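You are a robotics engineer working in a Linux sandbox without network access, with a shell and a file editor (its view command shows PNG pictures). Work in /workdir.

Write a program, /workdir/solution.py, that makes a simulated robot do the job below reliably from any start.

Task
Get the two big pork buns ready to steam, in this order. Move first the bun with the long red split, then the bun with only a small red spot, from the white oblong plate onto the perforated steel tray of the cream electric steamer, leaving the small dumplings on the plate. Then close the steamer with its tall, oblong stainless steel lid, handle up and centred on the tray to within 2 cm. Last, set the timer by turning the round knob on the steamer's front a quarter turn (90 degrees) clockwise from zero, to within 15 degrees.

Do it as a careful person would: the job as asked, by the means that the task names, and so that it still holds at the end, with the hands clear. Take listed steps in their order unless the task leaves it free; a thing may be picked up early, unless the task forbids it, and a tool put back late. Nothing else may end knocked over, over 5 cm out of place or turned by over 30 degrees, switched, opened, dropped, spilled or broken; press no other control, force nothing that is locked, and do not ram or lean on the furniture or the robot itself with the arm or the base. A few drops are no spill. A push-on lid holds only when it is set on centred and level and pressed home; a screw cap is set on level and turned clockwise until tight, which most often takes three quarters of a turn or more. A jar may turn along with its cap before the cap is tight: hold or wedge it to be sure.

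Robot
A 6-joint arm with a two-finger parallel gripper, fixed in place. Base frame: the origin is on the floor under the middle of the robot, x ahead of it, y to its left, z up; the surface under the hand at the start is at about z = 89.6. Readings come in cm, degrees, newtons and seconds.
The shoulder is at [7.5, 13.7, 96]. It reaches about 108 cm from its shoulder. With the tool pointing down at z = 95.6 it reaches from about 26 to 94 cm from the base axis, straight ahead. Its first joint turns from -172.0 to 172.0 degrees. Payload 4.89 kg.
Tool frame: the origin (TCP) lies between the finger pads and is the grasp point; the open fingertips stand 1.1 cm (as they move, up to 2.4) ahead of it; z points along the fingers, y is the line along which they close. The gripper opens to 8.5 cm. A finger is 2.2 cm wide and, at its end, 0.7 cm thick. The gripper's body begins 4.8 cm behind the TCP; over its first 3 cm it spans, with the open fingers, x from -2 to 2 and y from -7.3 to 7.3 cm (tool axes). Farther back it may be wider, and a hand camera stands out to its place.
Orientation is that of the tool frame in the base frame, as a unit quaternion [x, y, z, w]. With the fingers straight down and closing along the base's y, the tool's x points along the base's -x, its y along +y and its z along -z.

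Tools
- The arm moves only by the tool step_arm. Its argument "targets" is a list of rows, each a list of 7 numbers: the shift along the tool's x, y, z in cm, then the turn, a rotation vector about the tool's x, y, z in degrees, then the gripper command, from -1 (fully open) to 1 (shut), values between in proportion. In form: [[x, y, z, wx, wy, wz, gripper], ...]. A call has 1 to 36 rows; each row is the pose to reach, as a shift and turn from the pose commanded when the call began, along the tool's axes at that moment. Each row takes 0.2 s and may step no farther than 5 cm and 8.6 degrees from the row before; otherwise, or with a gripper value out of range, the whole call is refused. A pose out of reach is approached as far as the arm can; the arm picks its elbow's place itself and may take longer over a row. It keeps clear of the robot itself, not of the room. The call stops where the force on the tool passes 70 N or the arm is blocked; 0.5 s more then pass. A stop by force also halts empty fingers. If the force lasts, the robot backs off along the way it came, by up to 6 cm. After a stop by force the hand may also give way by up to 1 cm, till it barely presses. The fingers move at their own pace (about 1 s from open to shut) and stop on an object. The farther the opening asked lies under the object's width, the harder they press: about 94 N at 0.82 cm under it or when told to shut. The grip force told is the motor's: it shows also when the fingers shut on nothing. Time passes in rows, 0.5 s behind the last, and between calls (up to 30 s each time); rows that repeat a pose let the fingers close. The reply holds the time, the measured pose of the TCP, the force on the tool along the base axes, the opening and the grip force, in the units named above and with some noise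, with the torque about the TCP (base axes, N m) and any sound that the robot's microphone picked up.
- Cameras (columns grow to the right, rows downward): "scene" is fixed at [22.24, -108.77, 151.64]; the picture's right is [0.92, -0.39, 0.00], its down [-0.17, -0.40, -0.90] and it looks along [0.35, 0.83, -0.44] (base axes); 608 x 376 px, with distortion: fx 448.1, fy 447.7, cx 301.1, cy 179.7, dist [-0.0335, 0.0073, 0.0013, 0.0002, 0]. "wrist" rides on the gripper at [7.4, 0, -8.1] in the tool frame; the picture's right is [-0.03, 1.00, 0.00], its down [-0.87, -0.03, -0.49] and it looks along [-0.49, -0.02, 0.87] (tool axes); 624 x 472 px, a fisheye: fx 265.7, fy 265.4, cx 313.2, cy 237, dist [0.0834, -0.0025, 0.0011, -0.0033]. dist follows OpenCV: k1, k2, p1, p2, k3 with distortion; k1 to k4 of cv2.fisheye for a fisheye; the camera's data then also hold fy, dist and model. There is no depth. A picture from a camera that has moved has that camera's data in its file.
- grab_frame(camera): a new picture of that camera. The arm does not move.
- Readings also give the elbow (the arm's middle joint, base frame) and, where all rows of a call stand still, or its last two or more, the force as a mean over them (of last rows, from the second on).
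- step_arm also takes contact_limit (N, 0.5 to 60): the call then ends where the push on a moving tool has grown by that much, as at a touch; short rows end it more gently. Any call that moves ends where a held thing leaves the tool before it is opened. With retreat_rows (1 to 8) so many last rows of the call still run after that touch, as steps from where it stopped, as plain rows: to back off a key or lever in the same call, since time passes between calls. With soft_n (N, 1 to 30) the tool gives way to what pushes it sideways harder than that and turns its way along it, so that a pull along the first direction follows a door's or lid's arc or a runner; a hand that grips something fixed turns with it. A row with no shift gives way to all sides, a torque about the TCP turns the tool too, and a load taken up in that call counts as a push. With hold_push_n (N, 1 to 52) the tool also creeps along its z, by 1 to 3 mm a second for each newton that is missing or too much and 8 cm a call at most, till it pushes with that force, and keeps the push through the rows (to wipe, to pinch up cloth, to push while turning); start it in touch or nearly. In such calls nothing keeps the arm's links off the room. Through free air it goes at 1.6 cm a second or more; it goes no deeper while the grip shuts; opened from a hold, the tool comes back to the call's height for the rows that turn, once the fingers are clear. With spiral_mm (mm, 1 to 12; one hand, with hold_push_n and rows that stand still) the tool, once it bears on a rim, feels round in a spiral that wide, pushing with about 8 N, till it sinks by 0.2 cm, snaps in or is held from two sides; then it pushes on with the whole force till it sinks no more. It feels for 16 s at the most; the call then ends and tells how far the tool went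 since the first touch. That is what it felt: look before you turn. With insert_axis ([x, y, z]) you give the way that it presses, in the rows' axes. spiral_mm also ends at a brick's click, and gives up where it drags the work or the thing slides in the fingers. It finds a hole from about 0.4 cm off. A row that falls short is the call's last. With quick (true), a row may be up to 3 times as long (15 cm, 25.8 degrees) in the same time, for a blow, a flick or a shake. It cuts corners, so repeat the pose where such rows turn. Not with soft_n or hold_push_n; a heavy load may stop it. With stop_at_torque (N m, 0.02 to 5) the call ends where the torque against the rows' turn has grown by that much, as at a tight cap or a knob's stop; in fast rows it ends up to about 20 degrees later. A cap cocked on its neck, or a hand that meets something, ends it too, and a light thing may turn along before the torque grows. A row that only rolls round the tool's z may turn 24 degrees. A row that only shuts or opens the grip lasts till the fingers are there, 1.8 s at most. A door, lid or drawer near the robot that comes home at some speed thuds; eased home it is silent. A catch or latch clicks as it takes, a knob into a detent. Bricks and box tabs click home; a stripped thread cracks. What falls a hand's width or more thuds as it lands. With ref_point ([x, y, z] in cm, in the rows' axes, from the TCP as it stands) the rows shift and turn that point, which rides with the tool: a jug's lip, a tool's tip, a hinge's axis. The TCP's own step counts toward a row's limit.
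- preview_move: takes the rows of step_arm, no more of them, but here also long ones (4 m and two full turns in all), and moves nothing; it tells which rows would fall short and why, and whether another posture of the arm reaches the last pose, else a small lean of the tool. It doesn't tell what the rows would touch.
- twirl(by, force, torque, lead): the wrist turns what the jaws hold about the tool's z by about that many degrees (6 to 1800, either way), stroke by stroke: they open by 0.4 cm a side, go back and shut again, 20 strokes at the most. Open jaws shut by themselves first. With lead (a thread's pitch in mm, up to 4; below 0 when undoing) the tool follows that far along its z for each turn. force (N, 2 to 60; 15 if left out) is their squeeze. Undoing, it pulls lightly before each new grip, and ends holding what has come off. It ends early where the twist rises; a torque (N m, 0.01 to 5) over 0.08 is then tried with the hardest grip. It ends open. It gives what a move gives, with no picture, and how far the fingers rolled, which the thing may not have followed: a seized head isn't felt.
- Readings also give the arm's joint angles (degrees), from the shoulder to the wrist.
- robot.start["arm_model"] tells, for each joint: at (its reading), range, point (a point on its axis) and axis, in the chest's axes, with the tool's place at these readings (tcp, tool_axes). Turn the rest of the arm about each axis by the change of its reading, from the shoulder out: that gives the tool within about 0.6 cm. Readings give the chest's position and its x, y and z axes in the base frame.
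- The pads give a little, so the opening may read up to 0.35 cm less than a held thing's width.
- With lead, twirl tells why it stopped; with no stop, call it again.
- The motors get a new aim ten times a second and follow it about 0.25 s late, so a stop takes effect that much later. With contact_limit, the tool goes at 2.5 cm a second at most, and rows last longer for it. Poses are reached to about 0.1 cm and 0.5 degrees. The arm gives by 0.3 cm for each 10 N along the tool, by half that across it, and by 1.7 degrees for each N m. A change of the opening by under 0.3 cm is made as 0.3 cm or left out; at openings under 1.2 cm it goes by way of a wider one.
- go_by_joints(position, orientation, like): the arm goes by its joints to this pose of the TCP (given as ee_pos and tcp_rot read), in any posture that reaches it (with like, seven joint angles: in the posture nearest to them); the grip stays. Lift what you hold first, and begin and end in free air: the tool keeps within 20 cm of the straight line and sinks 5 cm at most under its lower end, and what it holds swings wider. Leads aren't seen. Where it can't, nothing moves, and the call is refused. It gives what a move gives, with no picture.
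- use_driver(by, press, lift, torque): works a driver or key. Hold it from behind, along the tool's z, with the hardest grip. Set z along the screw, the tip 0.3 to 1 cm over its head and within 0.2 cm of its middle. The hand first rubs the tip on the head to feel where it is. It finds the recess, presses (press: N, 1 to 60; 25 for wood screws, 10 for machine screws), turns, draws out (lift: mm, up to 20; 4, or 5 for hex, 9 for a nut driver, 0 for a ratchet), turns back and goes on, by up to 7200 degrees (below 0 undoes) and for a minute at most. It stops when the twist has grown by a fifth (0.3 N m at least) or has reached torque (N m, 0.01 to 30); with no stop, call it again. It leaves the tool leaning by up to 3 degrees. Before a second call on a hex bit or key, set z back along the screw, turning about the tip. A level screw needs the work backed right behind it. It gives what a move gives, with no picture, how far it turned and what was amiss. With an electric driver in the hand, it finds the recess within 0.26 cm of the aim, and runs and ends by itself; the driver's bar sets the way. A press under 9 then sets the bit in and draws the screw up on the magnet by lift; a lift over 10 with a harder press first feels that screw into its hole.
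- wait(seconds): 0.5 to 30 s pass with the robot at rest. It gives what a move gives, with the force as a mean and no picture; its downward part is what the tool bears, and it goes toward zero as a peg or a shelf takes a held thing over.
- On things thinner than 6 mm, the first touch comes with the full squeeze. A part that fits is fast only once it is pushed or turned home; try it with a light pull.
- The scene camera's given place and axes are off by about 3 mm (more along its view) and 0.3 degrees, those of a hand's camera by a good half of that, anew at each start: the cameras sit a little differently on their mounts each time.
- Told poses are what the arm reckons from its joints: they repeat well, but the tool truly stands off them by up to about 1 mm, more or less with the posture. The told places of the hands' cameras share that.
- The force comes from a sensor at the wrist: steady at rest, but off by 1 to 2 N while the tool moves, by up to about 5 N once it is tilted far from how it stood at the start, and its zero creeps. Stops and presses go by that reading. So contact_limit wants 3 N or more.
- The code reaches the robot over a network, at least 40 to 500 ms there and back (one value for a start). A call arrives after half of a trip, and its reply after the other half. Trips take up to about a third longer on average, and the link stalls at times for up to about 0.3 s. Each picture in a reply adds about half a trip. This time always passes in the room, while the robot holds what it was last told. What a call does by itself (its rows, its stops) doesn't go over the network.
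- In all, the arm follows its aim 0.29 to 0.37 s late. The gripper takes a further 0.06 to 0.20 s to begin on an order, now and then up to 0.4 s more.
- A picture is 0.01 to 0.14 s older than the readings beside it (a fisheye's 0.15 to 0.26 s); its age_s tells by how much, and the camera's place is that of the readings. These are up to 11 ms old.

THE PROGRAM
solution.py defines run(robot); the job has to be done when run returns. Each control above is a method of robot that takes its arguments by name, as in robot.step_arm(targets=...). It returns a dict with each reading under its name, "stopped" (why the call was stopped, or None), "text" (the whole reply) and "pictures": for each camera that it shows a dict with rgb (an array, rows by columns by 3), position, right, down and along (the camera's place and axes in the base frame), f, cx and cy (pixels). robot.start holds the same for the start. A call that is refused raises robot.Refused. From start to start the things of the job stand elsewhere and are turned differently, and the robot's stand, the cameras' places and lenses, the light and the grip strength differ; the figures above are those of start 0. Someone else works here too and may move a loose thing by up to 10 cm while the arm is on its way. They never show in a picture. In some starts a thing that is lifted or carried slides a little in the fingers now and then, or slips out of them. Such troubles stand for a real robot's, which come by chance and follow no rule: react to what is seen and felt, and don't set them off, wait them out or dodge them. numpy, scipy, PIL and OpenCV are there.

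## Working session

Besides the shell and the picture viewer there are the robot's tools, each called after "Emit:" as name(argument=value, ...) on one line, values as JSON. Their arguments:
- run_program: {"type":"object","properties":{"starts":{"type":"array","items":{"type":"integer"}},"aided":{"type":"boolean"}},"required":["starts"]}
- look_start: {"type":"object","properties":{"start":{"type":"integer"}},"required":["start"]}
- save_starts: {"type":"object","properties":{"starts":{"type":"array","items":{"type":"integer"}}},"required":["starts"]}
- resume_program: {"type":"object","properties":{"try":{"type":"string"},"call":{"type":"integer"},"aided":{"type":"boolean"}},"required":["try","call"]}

Start 0 reads:
time: 0.0
ee_pos: [46.56, 8.98, 126.65]
tcp_rot: [0.0, 1.0, -0.001, -0.001]
ft_force: [0.0, 0.0, 0.0]
moment: [0.0, 0.0, 0.0]
grip_width: 8.5
finger_force: 0.1
joint angles: [-6.3, -10.3, 0.0, 80.9, 70.5, 90.1, -6.3]
elbow: [-1.52, 1.49, 137.79]
chest position: [0.01, -0.01, 95.99]
chest axes: [[1.0, 0.0004, 0.0], [-0.0004, 1.0, 0.0], [0.0, 0.0, 1.0]]
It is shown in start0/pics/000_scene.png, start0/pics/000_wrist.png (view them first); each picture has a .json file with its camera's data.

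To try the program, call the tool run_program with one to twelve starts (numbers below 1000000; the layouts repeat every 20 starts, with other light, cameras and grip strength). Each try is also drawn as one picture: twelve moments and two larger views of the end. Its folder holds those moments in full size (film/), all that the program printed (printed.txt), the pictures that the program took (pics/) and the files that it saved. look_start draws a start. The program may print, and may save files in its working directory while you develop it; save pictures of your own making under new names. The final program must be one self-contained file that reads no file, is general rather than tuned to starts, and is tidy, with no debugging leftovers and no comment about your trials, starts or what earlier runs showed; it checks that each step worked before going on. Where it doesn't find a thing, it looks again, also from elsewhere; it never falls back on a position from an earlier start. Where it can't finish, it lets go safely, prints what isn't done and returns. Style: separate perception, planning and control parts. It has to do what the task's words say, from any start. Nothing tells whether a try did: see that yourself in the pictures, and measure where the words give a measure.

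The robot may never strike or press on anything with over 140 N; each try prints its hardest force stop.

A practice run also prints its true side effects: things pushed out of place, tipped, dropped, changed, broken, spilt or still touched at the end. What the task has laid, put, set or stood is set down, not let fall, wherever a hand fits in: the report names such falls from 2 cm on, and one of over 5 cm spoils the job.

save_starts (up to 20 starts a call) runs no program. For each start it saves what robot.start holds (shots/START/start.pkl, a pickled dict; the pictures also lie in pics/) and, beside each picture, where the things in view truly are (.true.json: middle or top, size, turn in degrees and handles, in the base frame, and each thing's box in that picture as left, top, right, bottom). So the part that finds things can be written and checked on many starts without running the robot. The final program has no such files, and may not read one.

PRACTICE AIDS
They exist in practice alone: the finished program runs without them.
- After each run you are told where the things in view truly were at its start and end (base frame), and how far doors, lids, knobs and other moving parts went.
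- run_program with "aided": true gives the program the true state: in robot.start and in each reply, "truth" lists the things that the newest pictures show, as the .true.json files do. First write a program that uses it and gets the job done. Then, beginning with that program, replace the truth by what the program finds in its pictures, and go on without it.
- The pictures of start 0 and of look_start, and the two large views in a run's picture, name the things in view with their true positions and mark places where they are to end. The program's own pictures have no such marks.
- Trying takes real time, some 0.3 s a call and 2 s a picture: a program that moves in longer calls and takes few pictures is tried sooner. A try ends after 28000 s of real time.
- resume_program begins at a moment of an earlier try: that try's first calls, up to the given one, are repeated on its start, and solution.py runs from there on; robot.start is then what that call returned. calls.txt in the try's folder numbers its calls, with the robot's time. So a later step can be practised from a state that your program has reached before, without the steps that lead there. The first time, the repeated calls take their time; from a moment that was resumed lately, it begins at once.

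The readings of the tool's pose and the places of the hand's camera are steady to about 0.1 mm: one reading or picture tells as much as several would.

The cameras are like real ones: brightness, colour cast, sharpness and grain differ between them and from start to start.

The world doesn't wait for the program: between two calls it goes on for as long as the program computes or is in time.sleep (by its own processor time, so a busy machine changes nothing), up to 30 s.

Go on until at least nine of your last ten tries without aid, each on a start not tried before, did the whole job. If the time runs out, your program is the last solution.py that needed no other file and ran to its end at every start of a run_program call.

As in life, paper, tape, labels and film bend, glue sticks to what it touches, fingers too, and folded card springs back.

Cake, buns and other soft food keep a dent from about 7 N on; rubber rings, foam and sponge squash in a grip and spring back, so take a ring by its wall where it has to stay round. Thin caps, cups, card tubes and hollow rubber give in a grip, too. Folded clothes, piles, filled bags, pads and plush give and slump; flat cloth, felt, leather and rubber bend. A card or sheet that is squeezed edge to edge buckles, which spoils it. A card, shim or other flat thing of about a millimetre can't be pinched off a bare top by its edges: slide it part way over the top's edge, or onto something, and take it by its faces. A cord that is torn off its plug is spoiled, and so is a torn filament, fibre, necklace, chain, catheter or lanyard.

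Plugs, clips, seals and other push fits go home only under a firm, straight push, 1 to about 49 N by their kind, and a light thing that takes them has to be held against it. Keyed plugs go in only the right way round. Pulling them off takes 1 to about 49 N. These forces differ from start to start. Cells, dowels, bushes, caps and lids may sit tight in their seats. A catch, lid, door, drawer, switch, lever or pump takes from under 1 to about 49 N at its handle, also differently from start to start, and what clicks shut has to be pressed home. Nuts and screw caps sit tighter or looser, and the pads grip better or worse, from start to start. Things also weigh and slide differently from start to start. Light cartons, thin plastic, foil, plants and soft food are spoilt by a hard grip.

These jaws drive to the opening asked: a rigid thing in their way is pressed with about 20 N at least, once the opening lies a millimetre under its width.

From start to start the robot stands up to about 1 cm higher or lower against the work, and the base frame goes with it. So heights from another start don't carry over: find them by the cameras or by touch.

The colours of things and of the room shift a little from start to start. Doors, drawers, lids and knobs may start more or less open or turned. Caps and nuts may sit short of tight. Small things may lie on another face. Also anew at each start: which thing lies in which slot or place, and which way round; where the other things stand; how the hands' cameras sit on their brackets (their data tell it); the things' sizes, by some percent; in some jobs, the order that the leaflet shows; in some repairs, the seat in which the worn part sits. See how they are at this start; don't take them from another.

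```bash
cd /workdir; ls -laR . | head -50; cat start0/pics/*.json; nproc; free -g; python3 -V; pip list 2>/dev/null
```

```text
.:
total 16
drwxr-xr-x  4 agent agent 4096 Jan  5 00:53 .
drwxr-xr-x 22 root  root  4096 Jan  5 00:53 ..
drwxr-xr-x  2 agent agent 4096 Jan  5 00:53 pics
drwxr-xr-x  3 agent agent 4096 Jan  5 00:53 start0

./pics:
total 8
drwxr-xr-x 2 agent agent 4096 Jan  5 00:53 .
drwxr-xr-x 4 agent agent 4096 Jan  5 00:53 ..

./start0:
total 12
drwxr-xr-x 3 agent agent 4096 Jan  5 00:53 .
drwxr-xr-x 4 agent agent 4096 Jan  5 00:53 ..
drwxr-xr-x 2 agent agent 4096 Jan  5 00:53 pics

./start0/pics:
total 860
drwxr-xr-x 2 agent agent   4096 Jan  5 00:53 .
drwxr-xr-x 3 agent agent   4096 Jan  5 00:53 ..
-rw-r--r-- 1 agent agent    275 Jan  1  1970 000_scene.json
-rw-r--r-- 1 agent agent 395561 Jan  1  1970 000_scene.png
-rw-r--r-- 1 agent agent    273 Jan  1  1970 000_wrist.json
-rw-r--r-- 1 agent agent 465951 Jan  1  1970 000_wrist.png
{"position": [22.24, -108.77, 151.64], "right": [0.9204, -0.391, 0.0], "down": [-0.1715, -0.4037, -0.8987], "along": [0.3514, 0.8271, -0.4386], "f": 448.1, "cx": 301.1, "cy": 179.7, "fy": 447.7, "dist": [-0.0335, 0.0073, 0.0013, 0.0002, 0], "model": "radial", "age_s": 0.139}{"position": [39.32, 8.99, 134.66], "right": [0.0297, 0.9995, -0.0044], "down": [0.8731, -0.0239, 0.487], "along": [0.4866, -0.0184, -0.8734], "f": 265.7, "cx": 313.2, "cy": 237.0, "fy": 265.4, "dist": [0.0834, -0.0025, 0.0011, -0.0033], "model": "fisheye", "age_s": 0.221}2
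               total        used        free      shared  buff/cache   available
Mem:               3           0           3           0           0           3
Swap:              0           0           0
Python 3.13.15
```

View /workdir/start0/pics/000_scene.png

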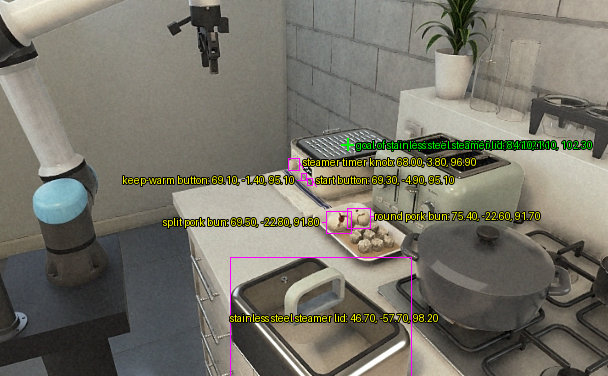

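View /workdir/start0/pics/000_wrist.png

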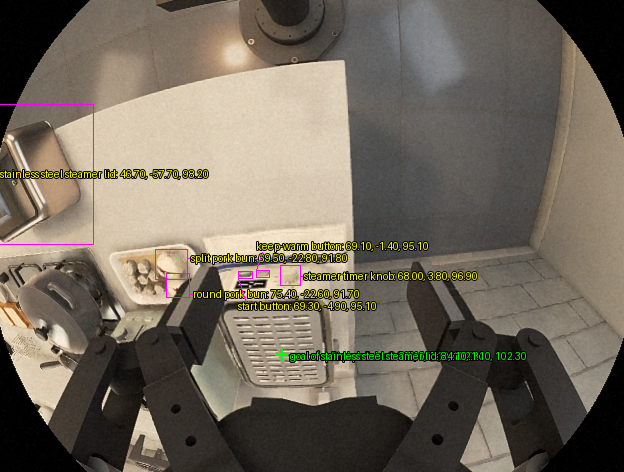

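Emit:
save_starts(starts=[0,1,2,3,4,5,6,7,8,9,10,11,12,13,14,15,16,17,18,19])

```text
shots/0: start.pkl, pics/000_scene.true.json, pics/000_wrist.true.json
shots/1: start.pkl, pics/000_scene.true.json, pics/000_wrist.true.json
shots/2: start.pkl, pics/000_scene.true.json, pics/000_wrist.true.json
shots/3: start.pkl, pics/000_scene.true.json, pics/000_wrist.true.json
shots/4: start.pkl, pics/000_scene.true.json, pics/000_wrist.true.json
shots/5: start.pkl, pics/000_scene.true.json, pics/000_wrist.true.json
shots/6: start.pkl, pics/000_scene.true.json, pics/000_wrist.true.json
shots/7: start.pkl, pics/000_scene.true.json, pics/000_wrist.true.json
shots/8: start.pkl, pics/000_scene.true.json, pics/000_wrist.true.json
shots/9: start.pkl, pics/000_scene.true.json, pics/000_wrist.true.json
shots/10: start.pkl, pics/000_scene.true.json, pics/000_wrist.true.json
shots/11: start.pkl, pics/000_scene.true.json, pics/000_wrist.true.json
shots/12: start.pkl, pics/000_scene.true.json, pics/000_wrist.true.json
shots/13: start.pkl, pics/000_scene.true.json, pics/000_wrist.true.json
shots/14: start.pkl, pics/000_scene.true.json, pics/000_wrist.true.json
shots/15: start.pkl, pics/000_scene.true.json, pics/000_wrist.true.json
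shots/16: start.pkl, pics/000_scene.true.json, pics/000_wrist.true.json
shots/17: start.pkl, pics/000_scene.true.json, pics/000_wrist.true.json
shots/18: start.pkl, pics/000_scene.true.json, pics/000_wrist.true.json
shots/19: start.pkl, pics/000_scene.true.json, pics/000_wrist.true.json
```

```bash
cd /workdir; mkdir -p dev; cat > dev/summ.py <<'E'
import pickle,json,numpy as np,cv2
for cam in ['scene','wrist']:
    ims=[]
    for i in range(20):
        s=pickle.load(open(f'shots/{i}/start.pkl','rb'))
        im=s['pictures'][cam]['rgb'][:,:,::-1].copy()
        cv2.putText(im,str(i),(5,25),0,0.9,(0,255,255),2)
        ims.append(im)
    for k in range(0,20,9):
        L=ims[k:k+9]
        while len(L)%3: L.append(np.zeros_like(L[0]))
        cv2.imwrite(f'dev/m_{cam}_{k//9}.png',np.vstack([np.hstack(L[j:j+3]) for j in range(0,len(L),3)]))
for i in range(20):
    s=pickle.load(open(f'shots/{i}/start.pkl','rb'))
    T={}
    for c in ['scene','wrist']:
        for t in json.load(open(f'shots/{i}/pics/000_{c}.true.json'))['things']: T[t['name']]=t
    print(i,s['ee_pos'],s['tcp_rot'],s['pictures']['scene']['position'],s['pictures']['scene']['f'],s['pictures']['wrist']['f'],s['chest position'])
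    for n,t in T.items():
        print('    ',n,{k:v for k,v in t.items() if k in('centre','top','size','yaw','top_z','foot_top_z','now','axis')}) if 'button' not in n else 0
E
python3 dev/summ.py; python3 -c "
import pkgutil; print([m.name for m in pkgutil.iter_modules() if 'site-packages' in str(m.module_finder)])"
```

```text
0 [46.56, 8.98, 126.65] [0.0, 1.0, -0.001, -0.001] [  22.24 -108.77  151.64] 448.1 265.7 [0.01, -0.01, 95.99]
     split pork bun {'centre': [69.5, -22.8, 91.8], 'top_z': 93.9}
     steaming tray {'top': [84.1, 1.1, 102.3], 'size': [16.8, 25.4], 'yaw': 93.0}
     round pork bun {'centre': [75.4, -22.6, 91.7], 'top_z': 93.7}
     stainless steel steamer lid {'centre': [46.7, -57.7, 98.2], 'size': [20.2, 28.2, 17.2], 'yaw': 13.0, 'foot_top_z': [89.5, 106.8]}
     steamer timer knob {'centre': [68.0, 3.8, 96.9], 'axis': [1.0, 0.05, 0.0], 'now': 0.0}
1 [39.23, -20.12, 130.14] [0.002, 1.0, 0.001, 0.001] [ 44.08  50.94 146.24] 525.1 259.7 [0.02, -0.0, 95.99]
     split pork bun {'centre': [70.7, -33.1, 92.0], 'top_z': 94.0}
     steaming tray {'top': [86.8, -10.3, 102.4], 'size': [16.8, 25.4], 'yaw': 89.0}
     round pork bun {'centre': [76.5, -33.3, 91.8], 'top_z': 93.8}
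     stainless steel steamer lid {'centre': [48.9, -46.6, 98.3], 'size': [20.2, 28.2, 17.2], 'yaw': 2.0, 'foot_top_z': [89.6, 106.9]}
     steamer timer knob {'centre': [71.0, -6.4, 97.0], 'axis': [1.0, -0.01, 0.0], 'now': 0.0}
2 [33.01, -20.5, 130.64] [-0.001, 1.0, 0.0, -0.001] [  77.01 -130.43  145.53] 519.9 249.7 [-0.01, 0.0, 96.02]
     split pork bun {'centre': [73.2, -34.2, 91.7], 'top_z': 93.7}
     steaming tray {'top': [90.5, -12.3, 102.1], 'size': [16.8, 25.4], 'yaw': 86.0}
     round pork bun {'centre': [79.0, -34.7, 91.5], 'top_z': 93.5}
     stainless steel steamer lid {'centre': [49.3, -66.1, 98.0], 'size': [20.2, 28.2, 17.2], 'yaw': -5.0, 'foot_top_z': [89.3, 106.6]}
     steamer timer knob {'centre': [74.9, -7.6, 96.7], 'axis': [1.0, -0.07, 0.0], 'now': 0.0}
3 [39.06, -24.64, 127.48] [0.001, 1.0, 0.001, 0.002] [ 25.03  42.67 148.74] 530.3 258.0 [0.01, -0.0, 95.99]
     split pork bun {'centre': [63.9, -34.7, 91.4], 'top_z': 93.4}
     steaming tray {'top': [82.3, -13.6, 101.8], 'size': [16.8, 25.4], 'yaw': 84.0}
     round pork bun {'centre': [69.7, -35.5, 91.2], 'top_z': 93.2}
     stainless steel steamer lid {'centre': [36.7, -71.0, 97.7], 'size': [20.2, 28.2, 17.2], 'yaw': -7.0, 'foot_top_z': [89.1, 106.3]}
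     steamer timer knob {'centre': [66.9, -8.2, 96.4], 'axis': [0.99, -0.12, 0.0], 'now': 0.0}
4 [37.06, -29.52, 128.86] [0.003, 1.0, 0.0, 0.001] [ 12.99 -98.47 129.57] 525.1 245.5 [-0.0, 0.0, 95.99]
     split pork bun {'centre': [71.6, -27.8, 92.2], 'top_z': 94.2}
     steaming tray {'top': [86.1, -3.9, 102.7], 'size': [16.8, 25.4], 'yaw': 93.0}
     round pork bun {'centre': [77.4, -27.6, 92.1], 'top_z': 94.1}
     stainless steel steamer lid {'centre': [46.9, -46.5, 98.5], 'size': [20.2, 28.2, 17.2], 'yaw': -3.0, 'foot_top_z': [89.9, 107.1]}
     steamer timer knob {'centre': [70.0, -1.2, 97.3], 'axis': [1.0, 0.05, 0.0], 'now': 0.0}
5 [36.51, 13.2, 133.3] [0.0, 1.0, 0.001, 0.0] [ 32.55 -94.08 134.18] 541.0 264.7 [-0.0, 0.02, 96.0]
     split pork bun {'centre': [76.5, -25.2, 91.5], 'top_z': 93.6}
     steaming tray {'top': [89.8, -0.6, 102.0], 'size': [16.8, 25.4], 'yaw': 96.0}
     round pork bun {'centre': [82.3, -24.7, 91.4], 'top_z': 93.4}
     stainless steel steamer lid {'centre': [56.5, -29.8, 97.8], 'size': [20.2, 28.2, 17.2], 'yaw': 6.0, 'foot_top_z': [89.2, 106.4]}
     steamer timer knob {'centre': [73.6, 1.3, 96.6], 'axis': [0.99, 0.11, 0.0], 'now': 0.0}
6 [46.74, -8.14, 126.22] [0.0, 1.0, 0.0, 0.001] [  79.27 -120.39  144.88] 519.9 257.0 [-0.0, 0.0, 96.01]
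     split pork bun {'centre': [68.8, -21.4, 93.1], 'top_z': 95.1}
     steaming tray {'centre': [82.4, 3.1, 103.5], 'size': [18.4, 26.4, 3.3], 'yaw': 95.0, 'foot_top_z': [101.9, 105.2]}
     round pork bun {'centre': [74.6, -20.9, 92.9], 'top_z': 94.9}
     stainless steel steamer lid {'centre': [46.7, -58.4, 99.4], 'size': [20.2, 28.2, 17.2], 'yaw': -5.0, 'foot_top_z': [90.8, 108.0]}
     steamer timer knob {'centre': [66.2, 5.2, 98.1], 'axis': [1.0, 0.09, 0.0], 'now': 0.0}
     left browning dial {'centre': [81.2, -20.1, 101.6], 'axis': [0.99, 0.15, 0.0], 'now': 48.0}
7 [43.99, 17.68, 124.73] [0.0, 1.0, 0.0, 0.001] [  -6.59 -121.29  165.27] 509.6 258.0 [0.01, -0.01, 96.01]
     split pork bun {'centre': [66.0, -32.1, 91.8], 'top_z': 93.8}
     steaming tray {'top': [83.6, -10.4, 102.2], 'size': [16.8, 25.4], 'yaw': 85.0}
     round pork bun {'centre': [71.8, -32.6, 91.7], 'top_z': 93.7}
     stainless steel steamer lid {'centre': [42.6, -51.9, 98.1], 'size': [20.2, 28.2, 17.2], 'yaw': 0.0, 'foot_top_z': [89.5, 106.7]}
     steamer timer knob {'centre': [68.1, -5.5, 96.8], 'axis': [1.0, -0.08, 0.0], 'now': 0.0}
8 [36.7, -12.71, 131.45] [0.0, 1.0, 0.0, 0.0] [  88.37 -112.94  134.96] 509.6 249.4 [-0.01, -0.01, 96.0]
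     split pork bun {'centre': [70.7, -26.7, 92.8], 'top_z': 94.9}
     steaming tray {'top': [84.2, -2.2, 103.3], 'size': [16.8, 25.4], 'yaw': 96.0}
     round pork bun {'centre': [76.5, -26.2, 92.7], 'top_z': 94.7}
     stainless steel steamer lid {'centre': [51.7, -47.1, 99.2], 'size': [20.2, 28.2, 17.2], 'yaw': 5.0, 'foot_top_z': [90.6, 107.8]}
     steamer timer knob {'centre': [68.0, -0.1, 97.9], 'axis': [1.0, 0.1, 0.0], 'now': 0.0}
9 [38.24, -6.67, 129.86] [0.0, 1.0, 0.0, 0.0] [  13.43 -112.71  138.21] 495.6 265.5 [0.02, -0.0, 96.01]
     split pork bun {'centre': [67.6, -23.8, 92.0], 'top_z': 94.0}
     steaming tray {'top': [82.5, -0.1, 102.4], 'size': [16.8, 25.4], 'yaw': 92.0}
     round pork bun {'centre': [73.4, -23.6, 91.9], 'top_z': 93.9}
     stainless steel steamer lid {'centre': [44.8, -61.2, 98.3], 'size': [20.2, 28.2, 17.2], 'yaw': 2.0, 'foot_top_z': [89.7, 106.9]}
     steamer timer knob {'centre': [66.5, 2.9, 97.0], 'axis': [1.0, 0.04, 0.0], 'now': 0.0}
10 [38.55, 4.52, 131.71] [0.0, 1.0, 0.0, 0.0] [ -43.34 -120.05  178.52] 519.9 252.7 [0.01, 0.01, 95.99]
     split pork bun {'centre': [77.5, -20.0, 91.5], 'top_z': 93.5}
     steaming tray {'top': [91.0, 4.6, 101.9], 'size': [16.8, 25.4], 'yaw': 96.0}
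     round pork bun {'centre': [83.4, -19.5, 91.3], 'top_z': 93.3}
     stainless steel steamer lid {'centre': [53.1, -41.4, 97.8], 'size': [20.2, 28.2, 17.2], 'yaw': 6.0, 'foot_top_z': [89.2, 106.4]}
     steamer timer knob {'centre': [74.8, 6.6, 96.5], 'axis': [1.0, 0.1, 0.0], 'now': 0.0}
11 [38.16, -7.19, 131.86] [0.0, 1.0, 0.001, -0.001] [  48.63 -107.81  151.79] 469.5 266.1 [0.0, -0.02, 96.0]
     split pork bun {'centre': [73.2, -20.1, 92.9], 'top_z': 94.9}
     steaming tray {'top': [87.4, 4.0, 103.4], 'size': [16.8, 25.4], 'yaw': 94.0}
     round pork bun {'centre': [79.0, -19.8, 92.8], 'top_z': 94.8}
     stainless steel steamer lid {'centre': [52.9, -46.8, 99.2], 'size': [20.2, 28.2, 17.2], 'yaw': -1.0, 'foot_top_z': [90.6, 107.8]}
     steamer timer knob {'centre': [71.3, 6.5, 98.0], 'axis': [1.0, 0.07, 0.0], 'now': 0.0}
12 [33.11, -33.95, 126.87] [0.001, 1.0, -0.001, 0.001] [  45.38 -110.83  130.77] 525.1 258.1 [0.02, -0.01, 95.99]
     split pork bun {'centre': [67.5, -27.8, 92.1], 'top_z': 94.1}
     steaming tray {'top': [83.6, -4.9, 102.6], 'size': [16.8, 25.4], 'yaw': 89.0}
     round pork bun {'centre': [73.4, -27.9, 92.0], 'top_z': 94.0}
     stainless steel steamer lid {'centre': [43.3, -41.0, 98.4], 'size': [20.2, 28.2, 17.2], 'yaw': 2.0, 'foot_top_z': [89.8, 107.0]}
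     steamer timer knob {'centre': [67.8, -1.1, 97.2], 'axis': [1.0, -0.01, 0.0], 'now': 0.0}
13 [31.59, 22.7, 131.09] [0.001, 1.0, 0.001, 0.001] [ 84.13 -94.84 137.  ] 519.9 260.9 [0.01, -0.01, 96.0]
     split pork bun {'centre': [70.6, -20.9, 92.8], 'top_z': 94.9}
     steaming tray {'top': [84.9, 3.2, 103.3], 'size': [16.8, 25.4], 'yaw': 94.0}
     round pork bun {'centre': [76.4, -20.6, 92.7], 'top_z': 94.7}
     stainless steel steamer lid {'centre': [51.2, -23.8, 99.1], 'size': [20.2, 28.2, 17.2], 'yaw': -6.0, 'foot_top_z': [90.5, 107.7]}
     steamer timer knob {'centre': [68.8, 5.8, 97.9], 'axis': [1.0, 0.06, 0.0], 'now': 0.0}
14 [24.82, -40.44, 122.09] [0.0, 1.0, 0.0, 0.0] [ 56.26  44.   147.81] 509.6 269.9 [-0.0, -0.0, 96.0]
     split pork bun {'centre': [69.1, -39.0, 91.6], 'top_z': 93.6}
     steaming tray {'top': [87.6, -18.1, 102.1], 'size': [16.8, 25.4], 'yaw': 83.0}
     round pork bun {'centre': [74.8, -39.8, 91.5], 'top_z': 93.5}
     stainless steel steamer lid {'centre': [41.7, -64.9, 98.0], 'size': [20.2, 28.2, 17.2], 'yaw': -6.0, 'foot_top_z': [89.4, 106.6]}
     steamer timer knob {'centre': [72.3, -12.5, 96.7], 'axis': [0.99, -0.12, 0.0], 'now': 0.0}
15 [38.17, -6.88, 132.23] [0.002, 1.0, -0.001, 0.001] [ -1.73 -68.34 137.36] 449.1 256.5 [-0.02, -0.02, 96.0]
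     split pork bun {'centre': [69.1, -21.3, 92.1], 'top_z': 94.1}
     steaming tray {'top': [84.1, 2.3, 102.5], 'size': [16.8, 25.4], 'yaw': 92.0}
     round pork bun {'centre': [75.0, -21.2, 91.9], 'top_z': 93.9}
     stainless steel steamer lid {'centre': [43.4, -29.1, 98.4], 'size': [20.2, 28.2, 17.2], 'yaw': -6.0, 'foot_top_z': [89.8, 107.0]}
     steamer timer knob {'centre': [68.0, 5.3, 97.1], 'axis': [1.0, 0.04, 0.0], 'now': 0.0}
16 [32.09, -34.92, 132.28] [0.0, 1.0, 0.0, 0.0] [  71.85 -162.76  157.14] 519.9 264.6 [0.02, -0.02, 96.02]
     split pork bun {'centre': [71.9, -36.5, 92.8], 'top_z': 94.8}
     steaming tray {'top': [88.7, -14.1, 103.2], 'size': [16.8, 25.4], 'yaw': 87.0}
     round pork bun {'centre': [77.7, -36.8, 92.7], 'top_z': 94.7}
     stainless steel steamer lid {'centre': [48.5, -64.7, 99.1], 'size': [20.2, 28.2, 17.2], 'yaw': 0.0, 'foot_top_z': [90.5, 107.7]}
     steamer timer knob {'centre': [73.0, -9.8, 97.8], 'axis': [1.0, -0.04, 0.0], 'now': 0.0}
17 [36.59, 12.9, 129.83] [0.0, 1.0, 0.0, 0.0] [ 31.91 -94.83 133.16] 514.7 251.5 [0.01, -0.0, 95.99]
     split pork bun {'centre': [71.8, -26.7, 92.2], 'top_z': 94.2}
     steaming tray {'top': [88.0, -3.9, 102.7], 'size': [16.8, 25.4], 'yaw': 89.0}
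     round pork bun {'centre': [77.6, -26.9, 92.1], 'top_z': 94.1}
     stainless steel steamer lid {'centre': [46.5, -28.4, 98.5], 'size': [20.2, 28.2, 17.2], 'yaw': -1.0, 'foot_top_z': [89.9, 107.1]}
     steamer timer knob {'centre': [72.2, 0.0, 97.3], 'axis': [1.0, -0.02, 0.0], 'now': 0.0}
18 [43.87, -17.95, 125.41] [0.0, 1.0, 0.0, 0.0] [  22.9  -108.04  127.71] 514.7 253.4 [0.01, -0.01, 96.0]
     split pork bun {'centre': [68.3, -31.7, 91.4], 'top_z': 93.4}
     steaming tray {'top': [85.0, -9.3, 101.8], 'size': [16.8, 25.4], 'yaw': 88.0}
     round pork bun {'centre': [74.2, -32.0, 91.3], 'top_z': 93.3}
     stainless steel steamer lid {'centre': [40.2, -46.8, 97.7], 'size': [20.2, 28.2, 17.2], 'yaw': -2.0, 'foot_top_z': [89.1, 106.3]}
     steamer timer knob {'centre': [69.3, -5.1, 96.4], 'axis': [1.0, -0.04, 0.0], 'now': 0.0}
19 [45.0, -33.39, 126.3] [-0.001, 1.0, 0.001, -0.001] [ 61.59 -96.64 142.68] 509.6 258.3 [-0.0, 0.01, 95.99]
     split pork bun {'centre': [74.7, -25.1, 93.0], 'top_z': 95.0}
     steaming tray {'top': [90.2, -1.8, 103.5], 'size': [16.8, 25.4], 'yaw': 91.0}
     round pork bun {'centre': [80.5, -25.1, 92.9], 'top_z': 94.8}
     stainless steel steamer lid {'centre': [49.3, -26.4, 99.3], 'size': [20.2, 28.2, 17.2], 'yaw': -5.0, 'foot_top_z': [90.7, 107.9]}
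     steamer timer knob {'centre': [74.2, 1.6, 98.1], 'axis': [1.0, 0.01, 0.0], 'now': 0.0}
['OpenGL', 'PIL', 'absl', 'etils', 'fsspec', 'glfw', 'importlib_resources', 'mujoco', 'numpy', 'scipy', 'typing_extensions', 'zipp']
```

View /workdir/dev/m_scene_0.png

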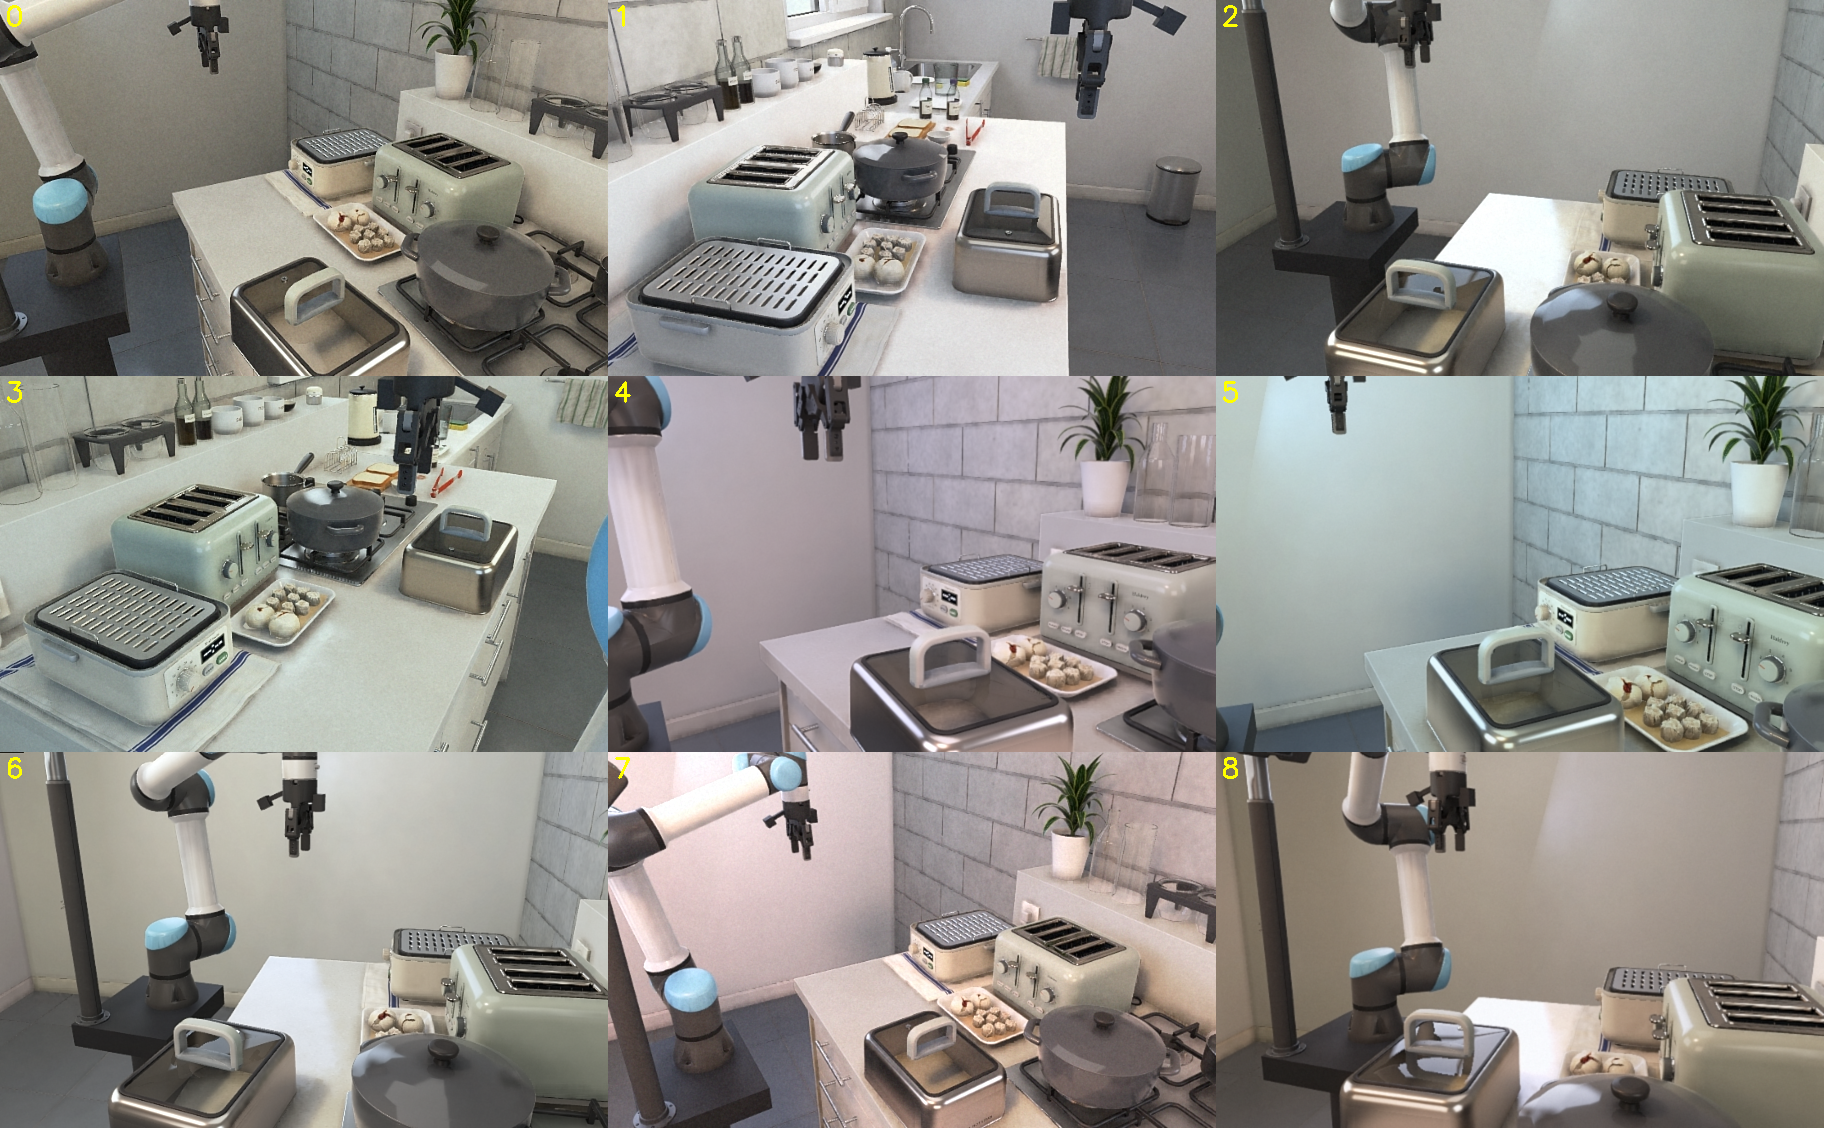

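View /workdir/dev/m_wrist_1.png

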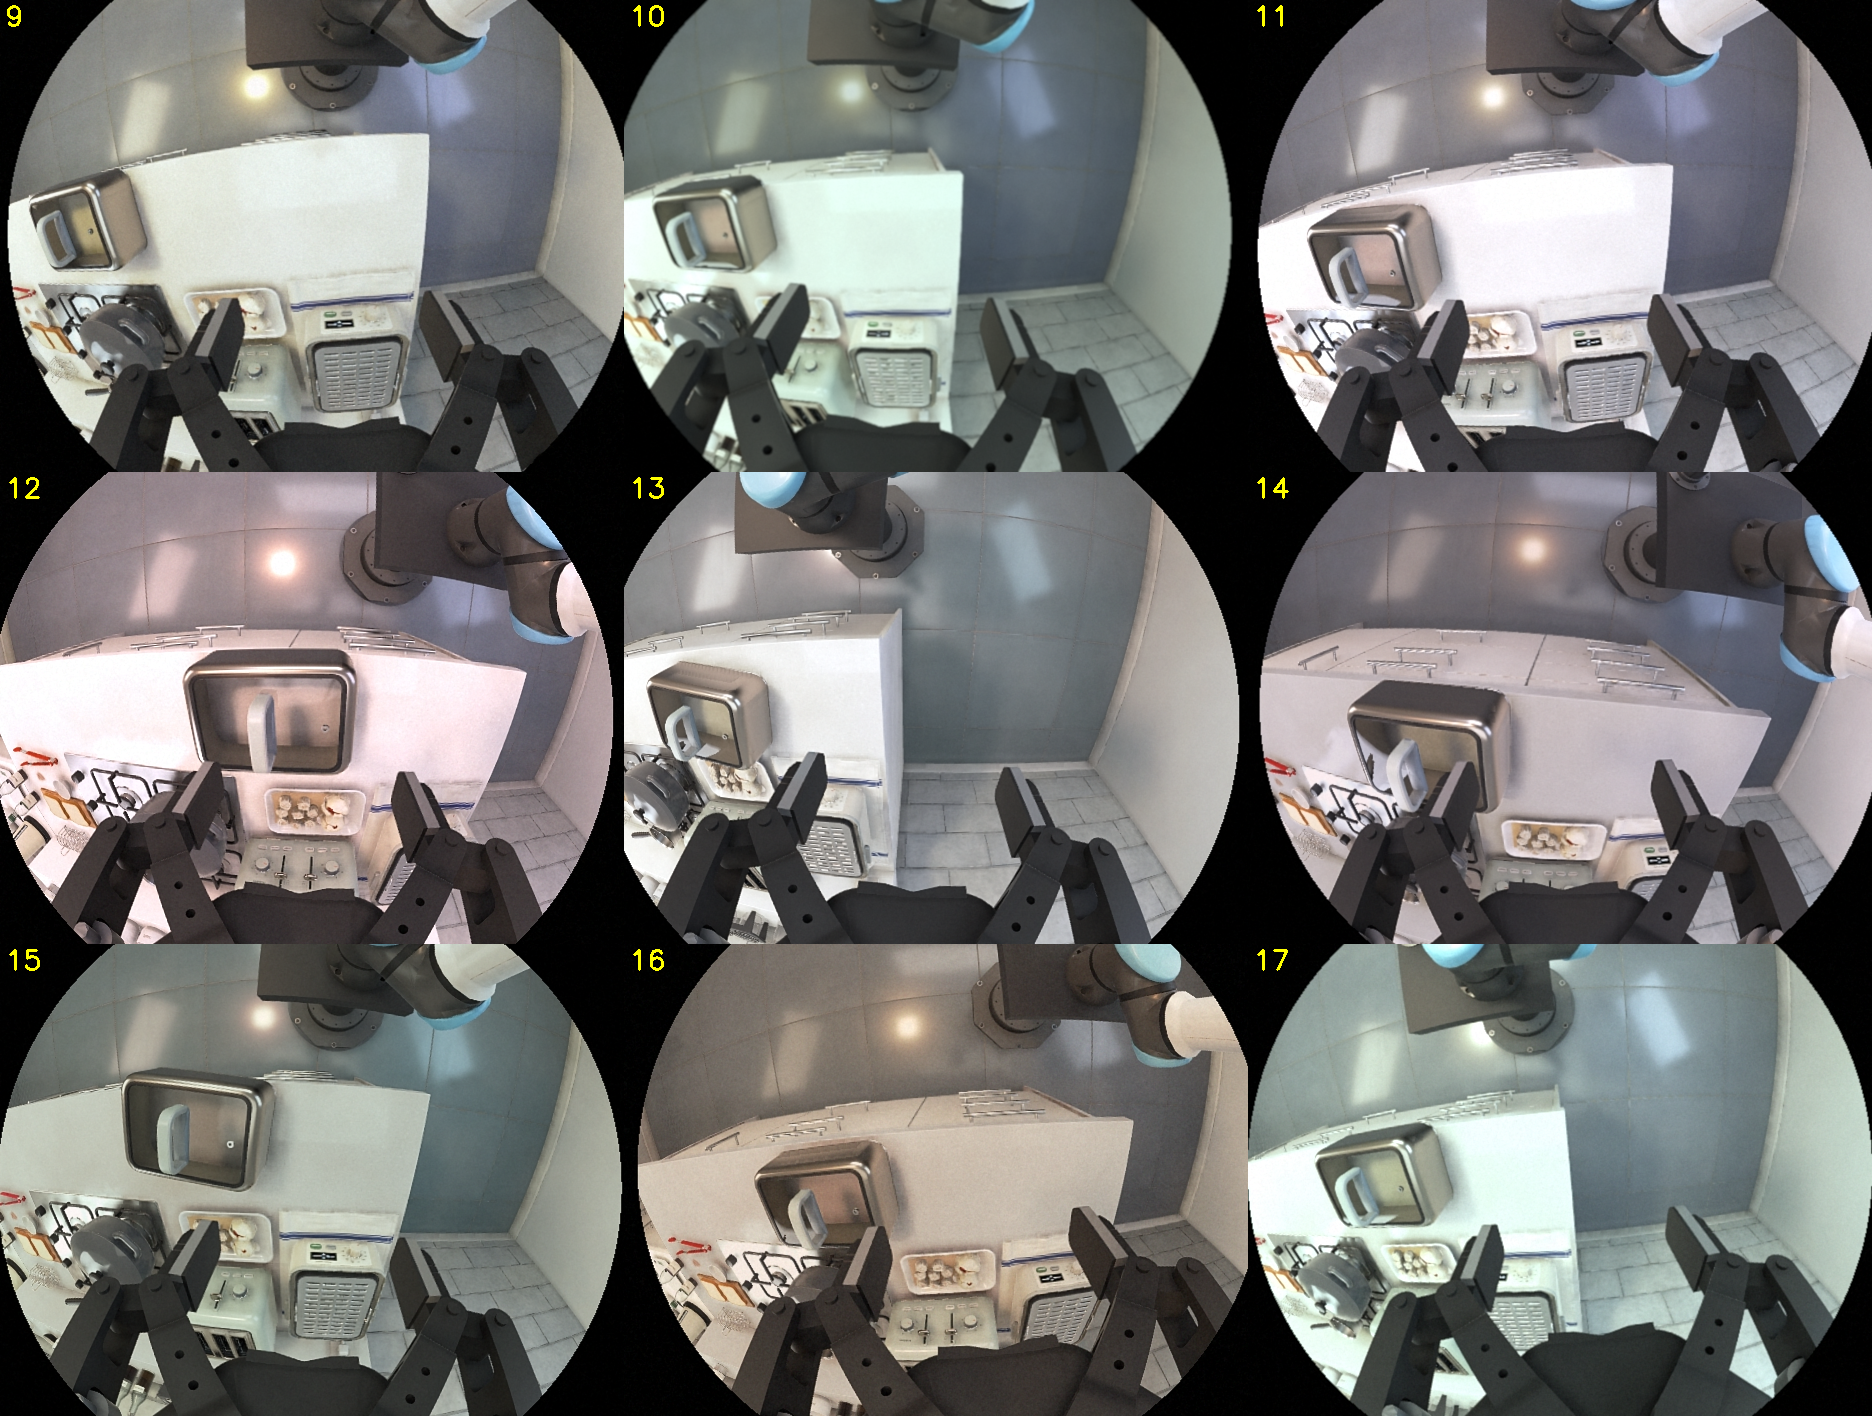

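```bash
cd /workdir; python3 -c "
import cv2,numpy as np
a=cv2.imread('shots/3/pics/000_scene.png');b=cv2.imread('shots/1/pics/000_scene.png')
cv2.imwrite('dev/v.png',np.vstack([cv2.resize(a[90:,:560],None,fx=2.6,fy=2.6,interpolation=cv2.INTER_CUBIC),cv2.resize(b[140:,:560],None,fx=2.6,fy=2.6,interpolation=cv2.INTER_CUBIC)]))"
```

```text
(no output)
```

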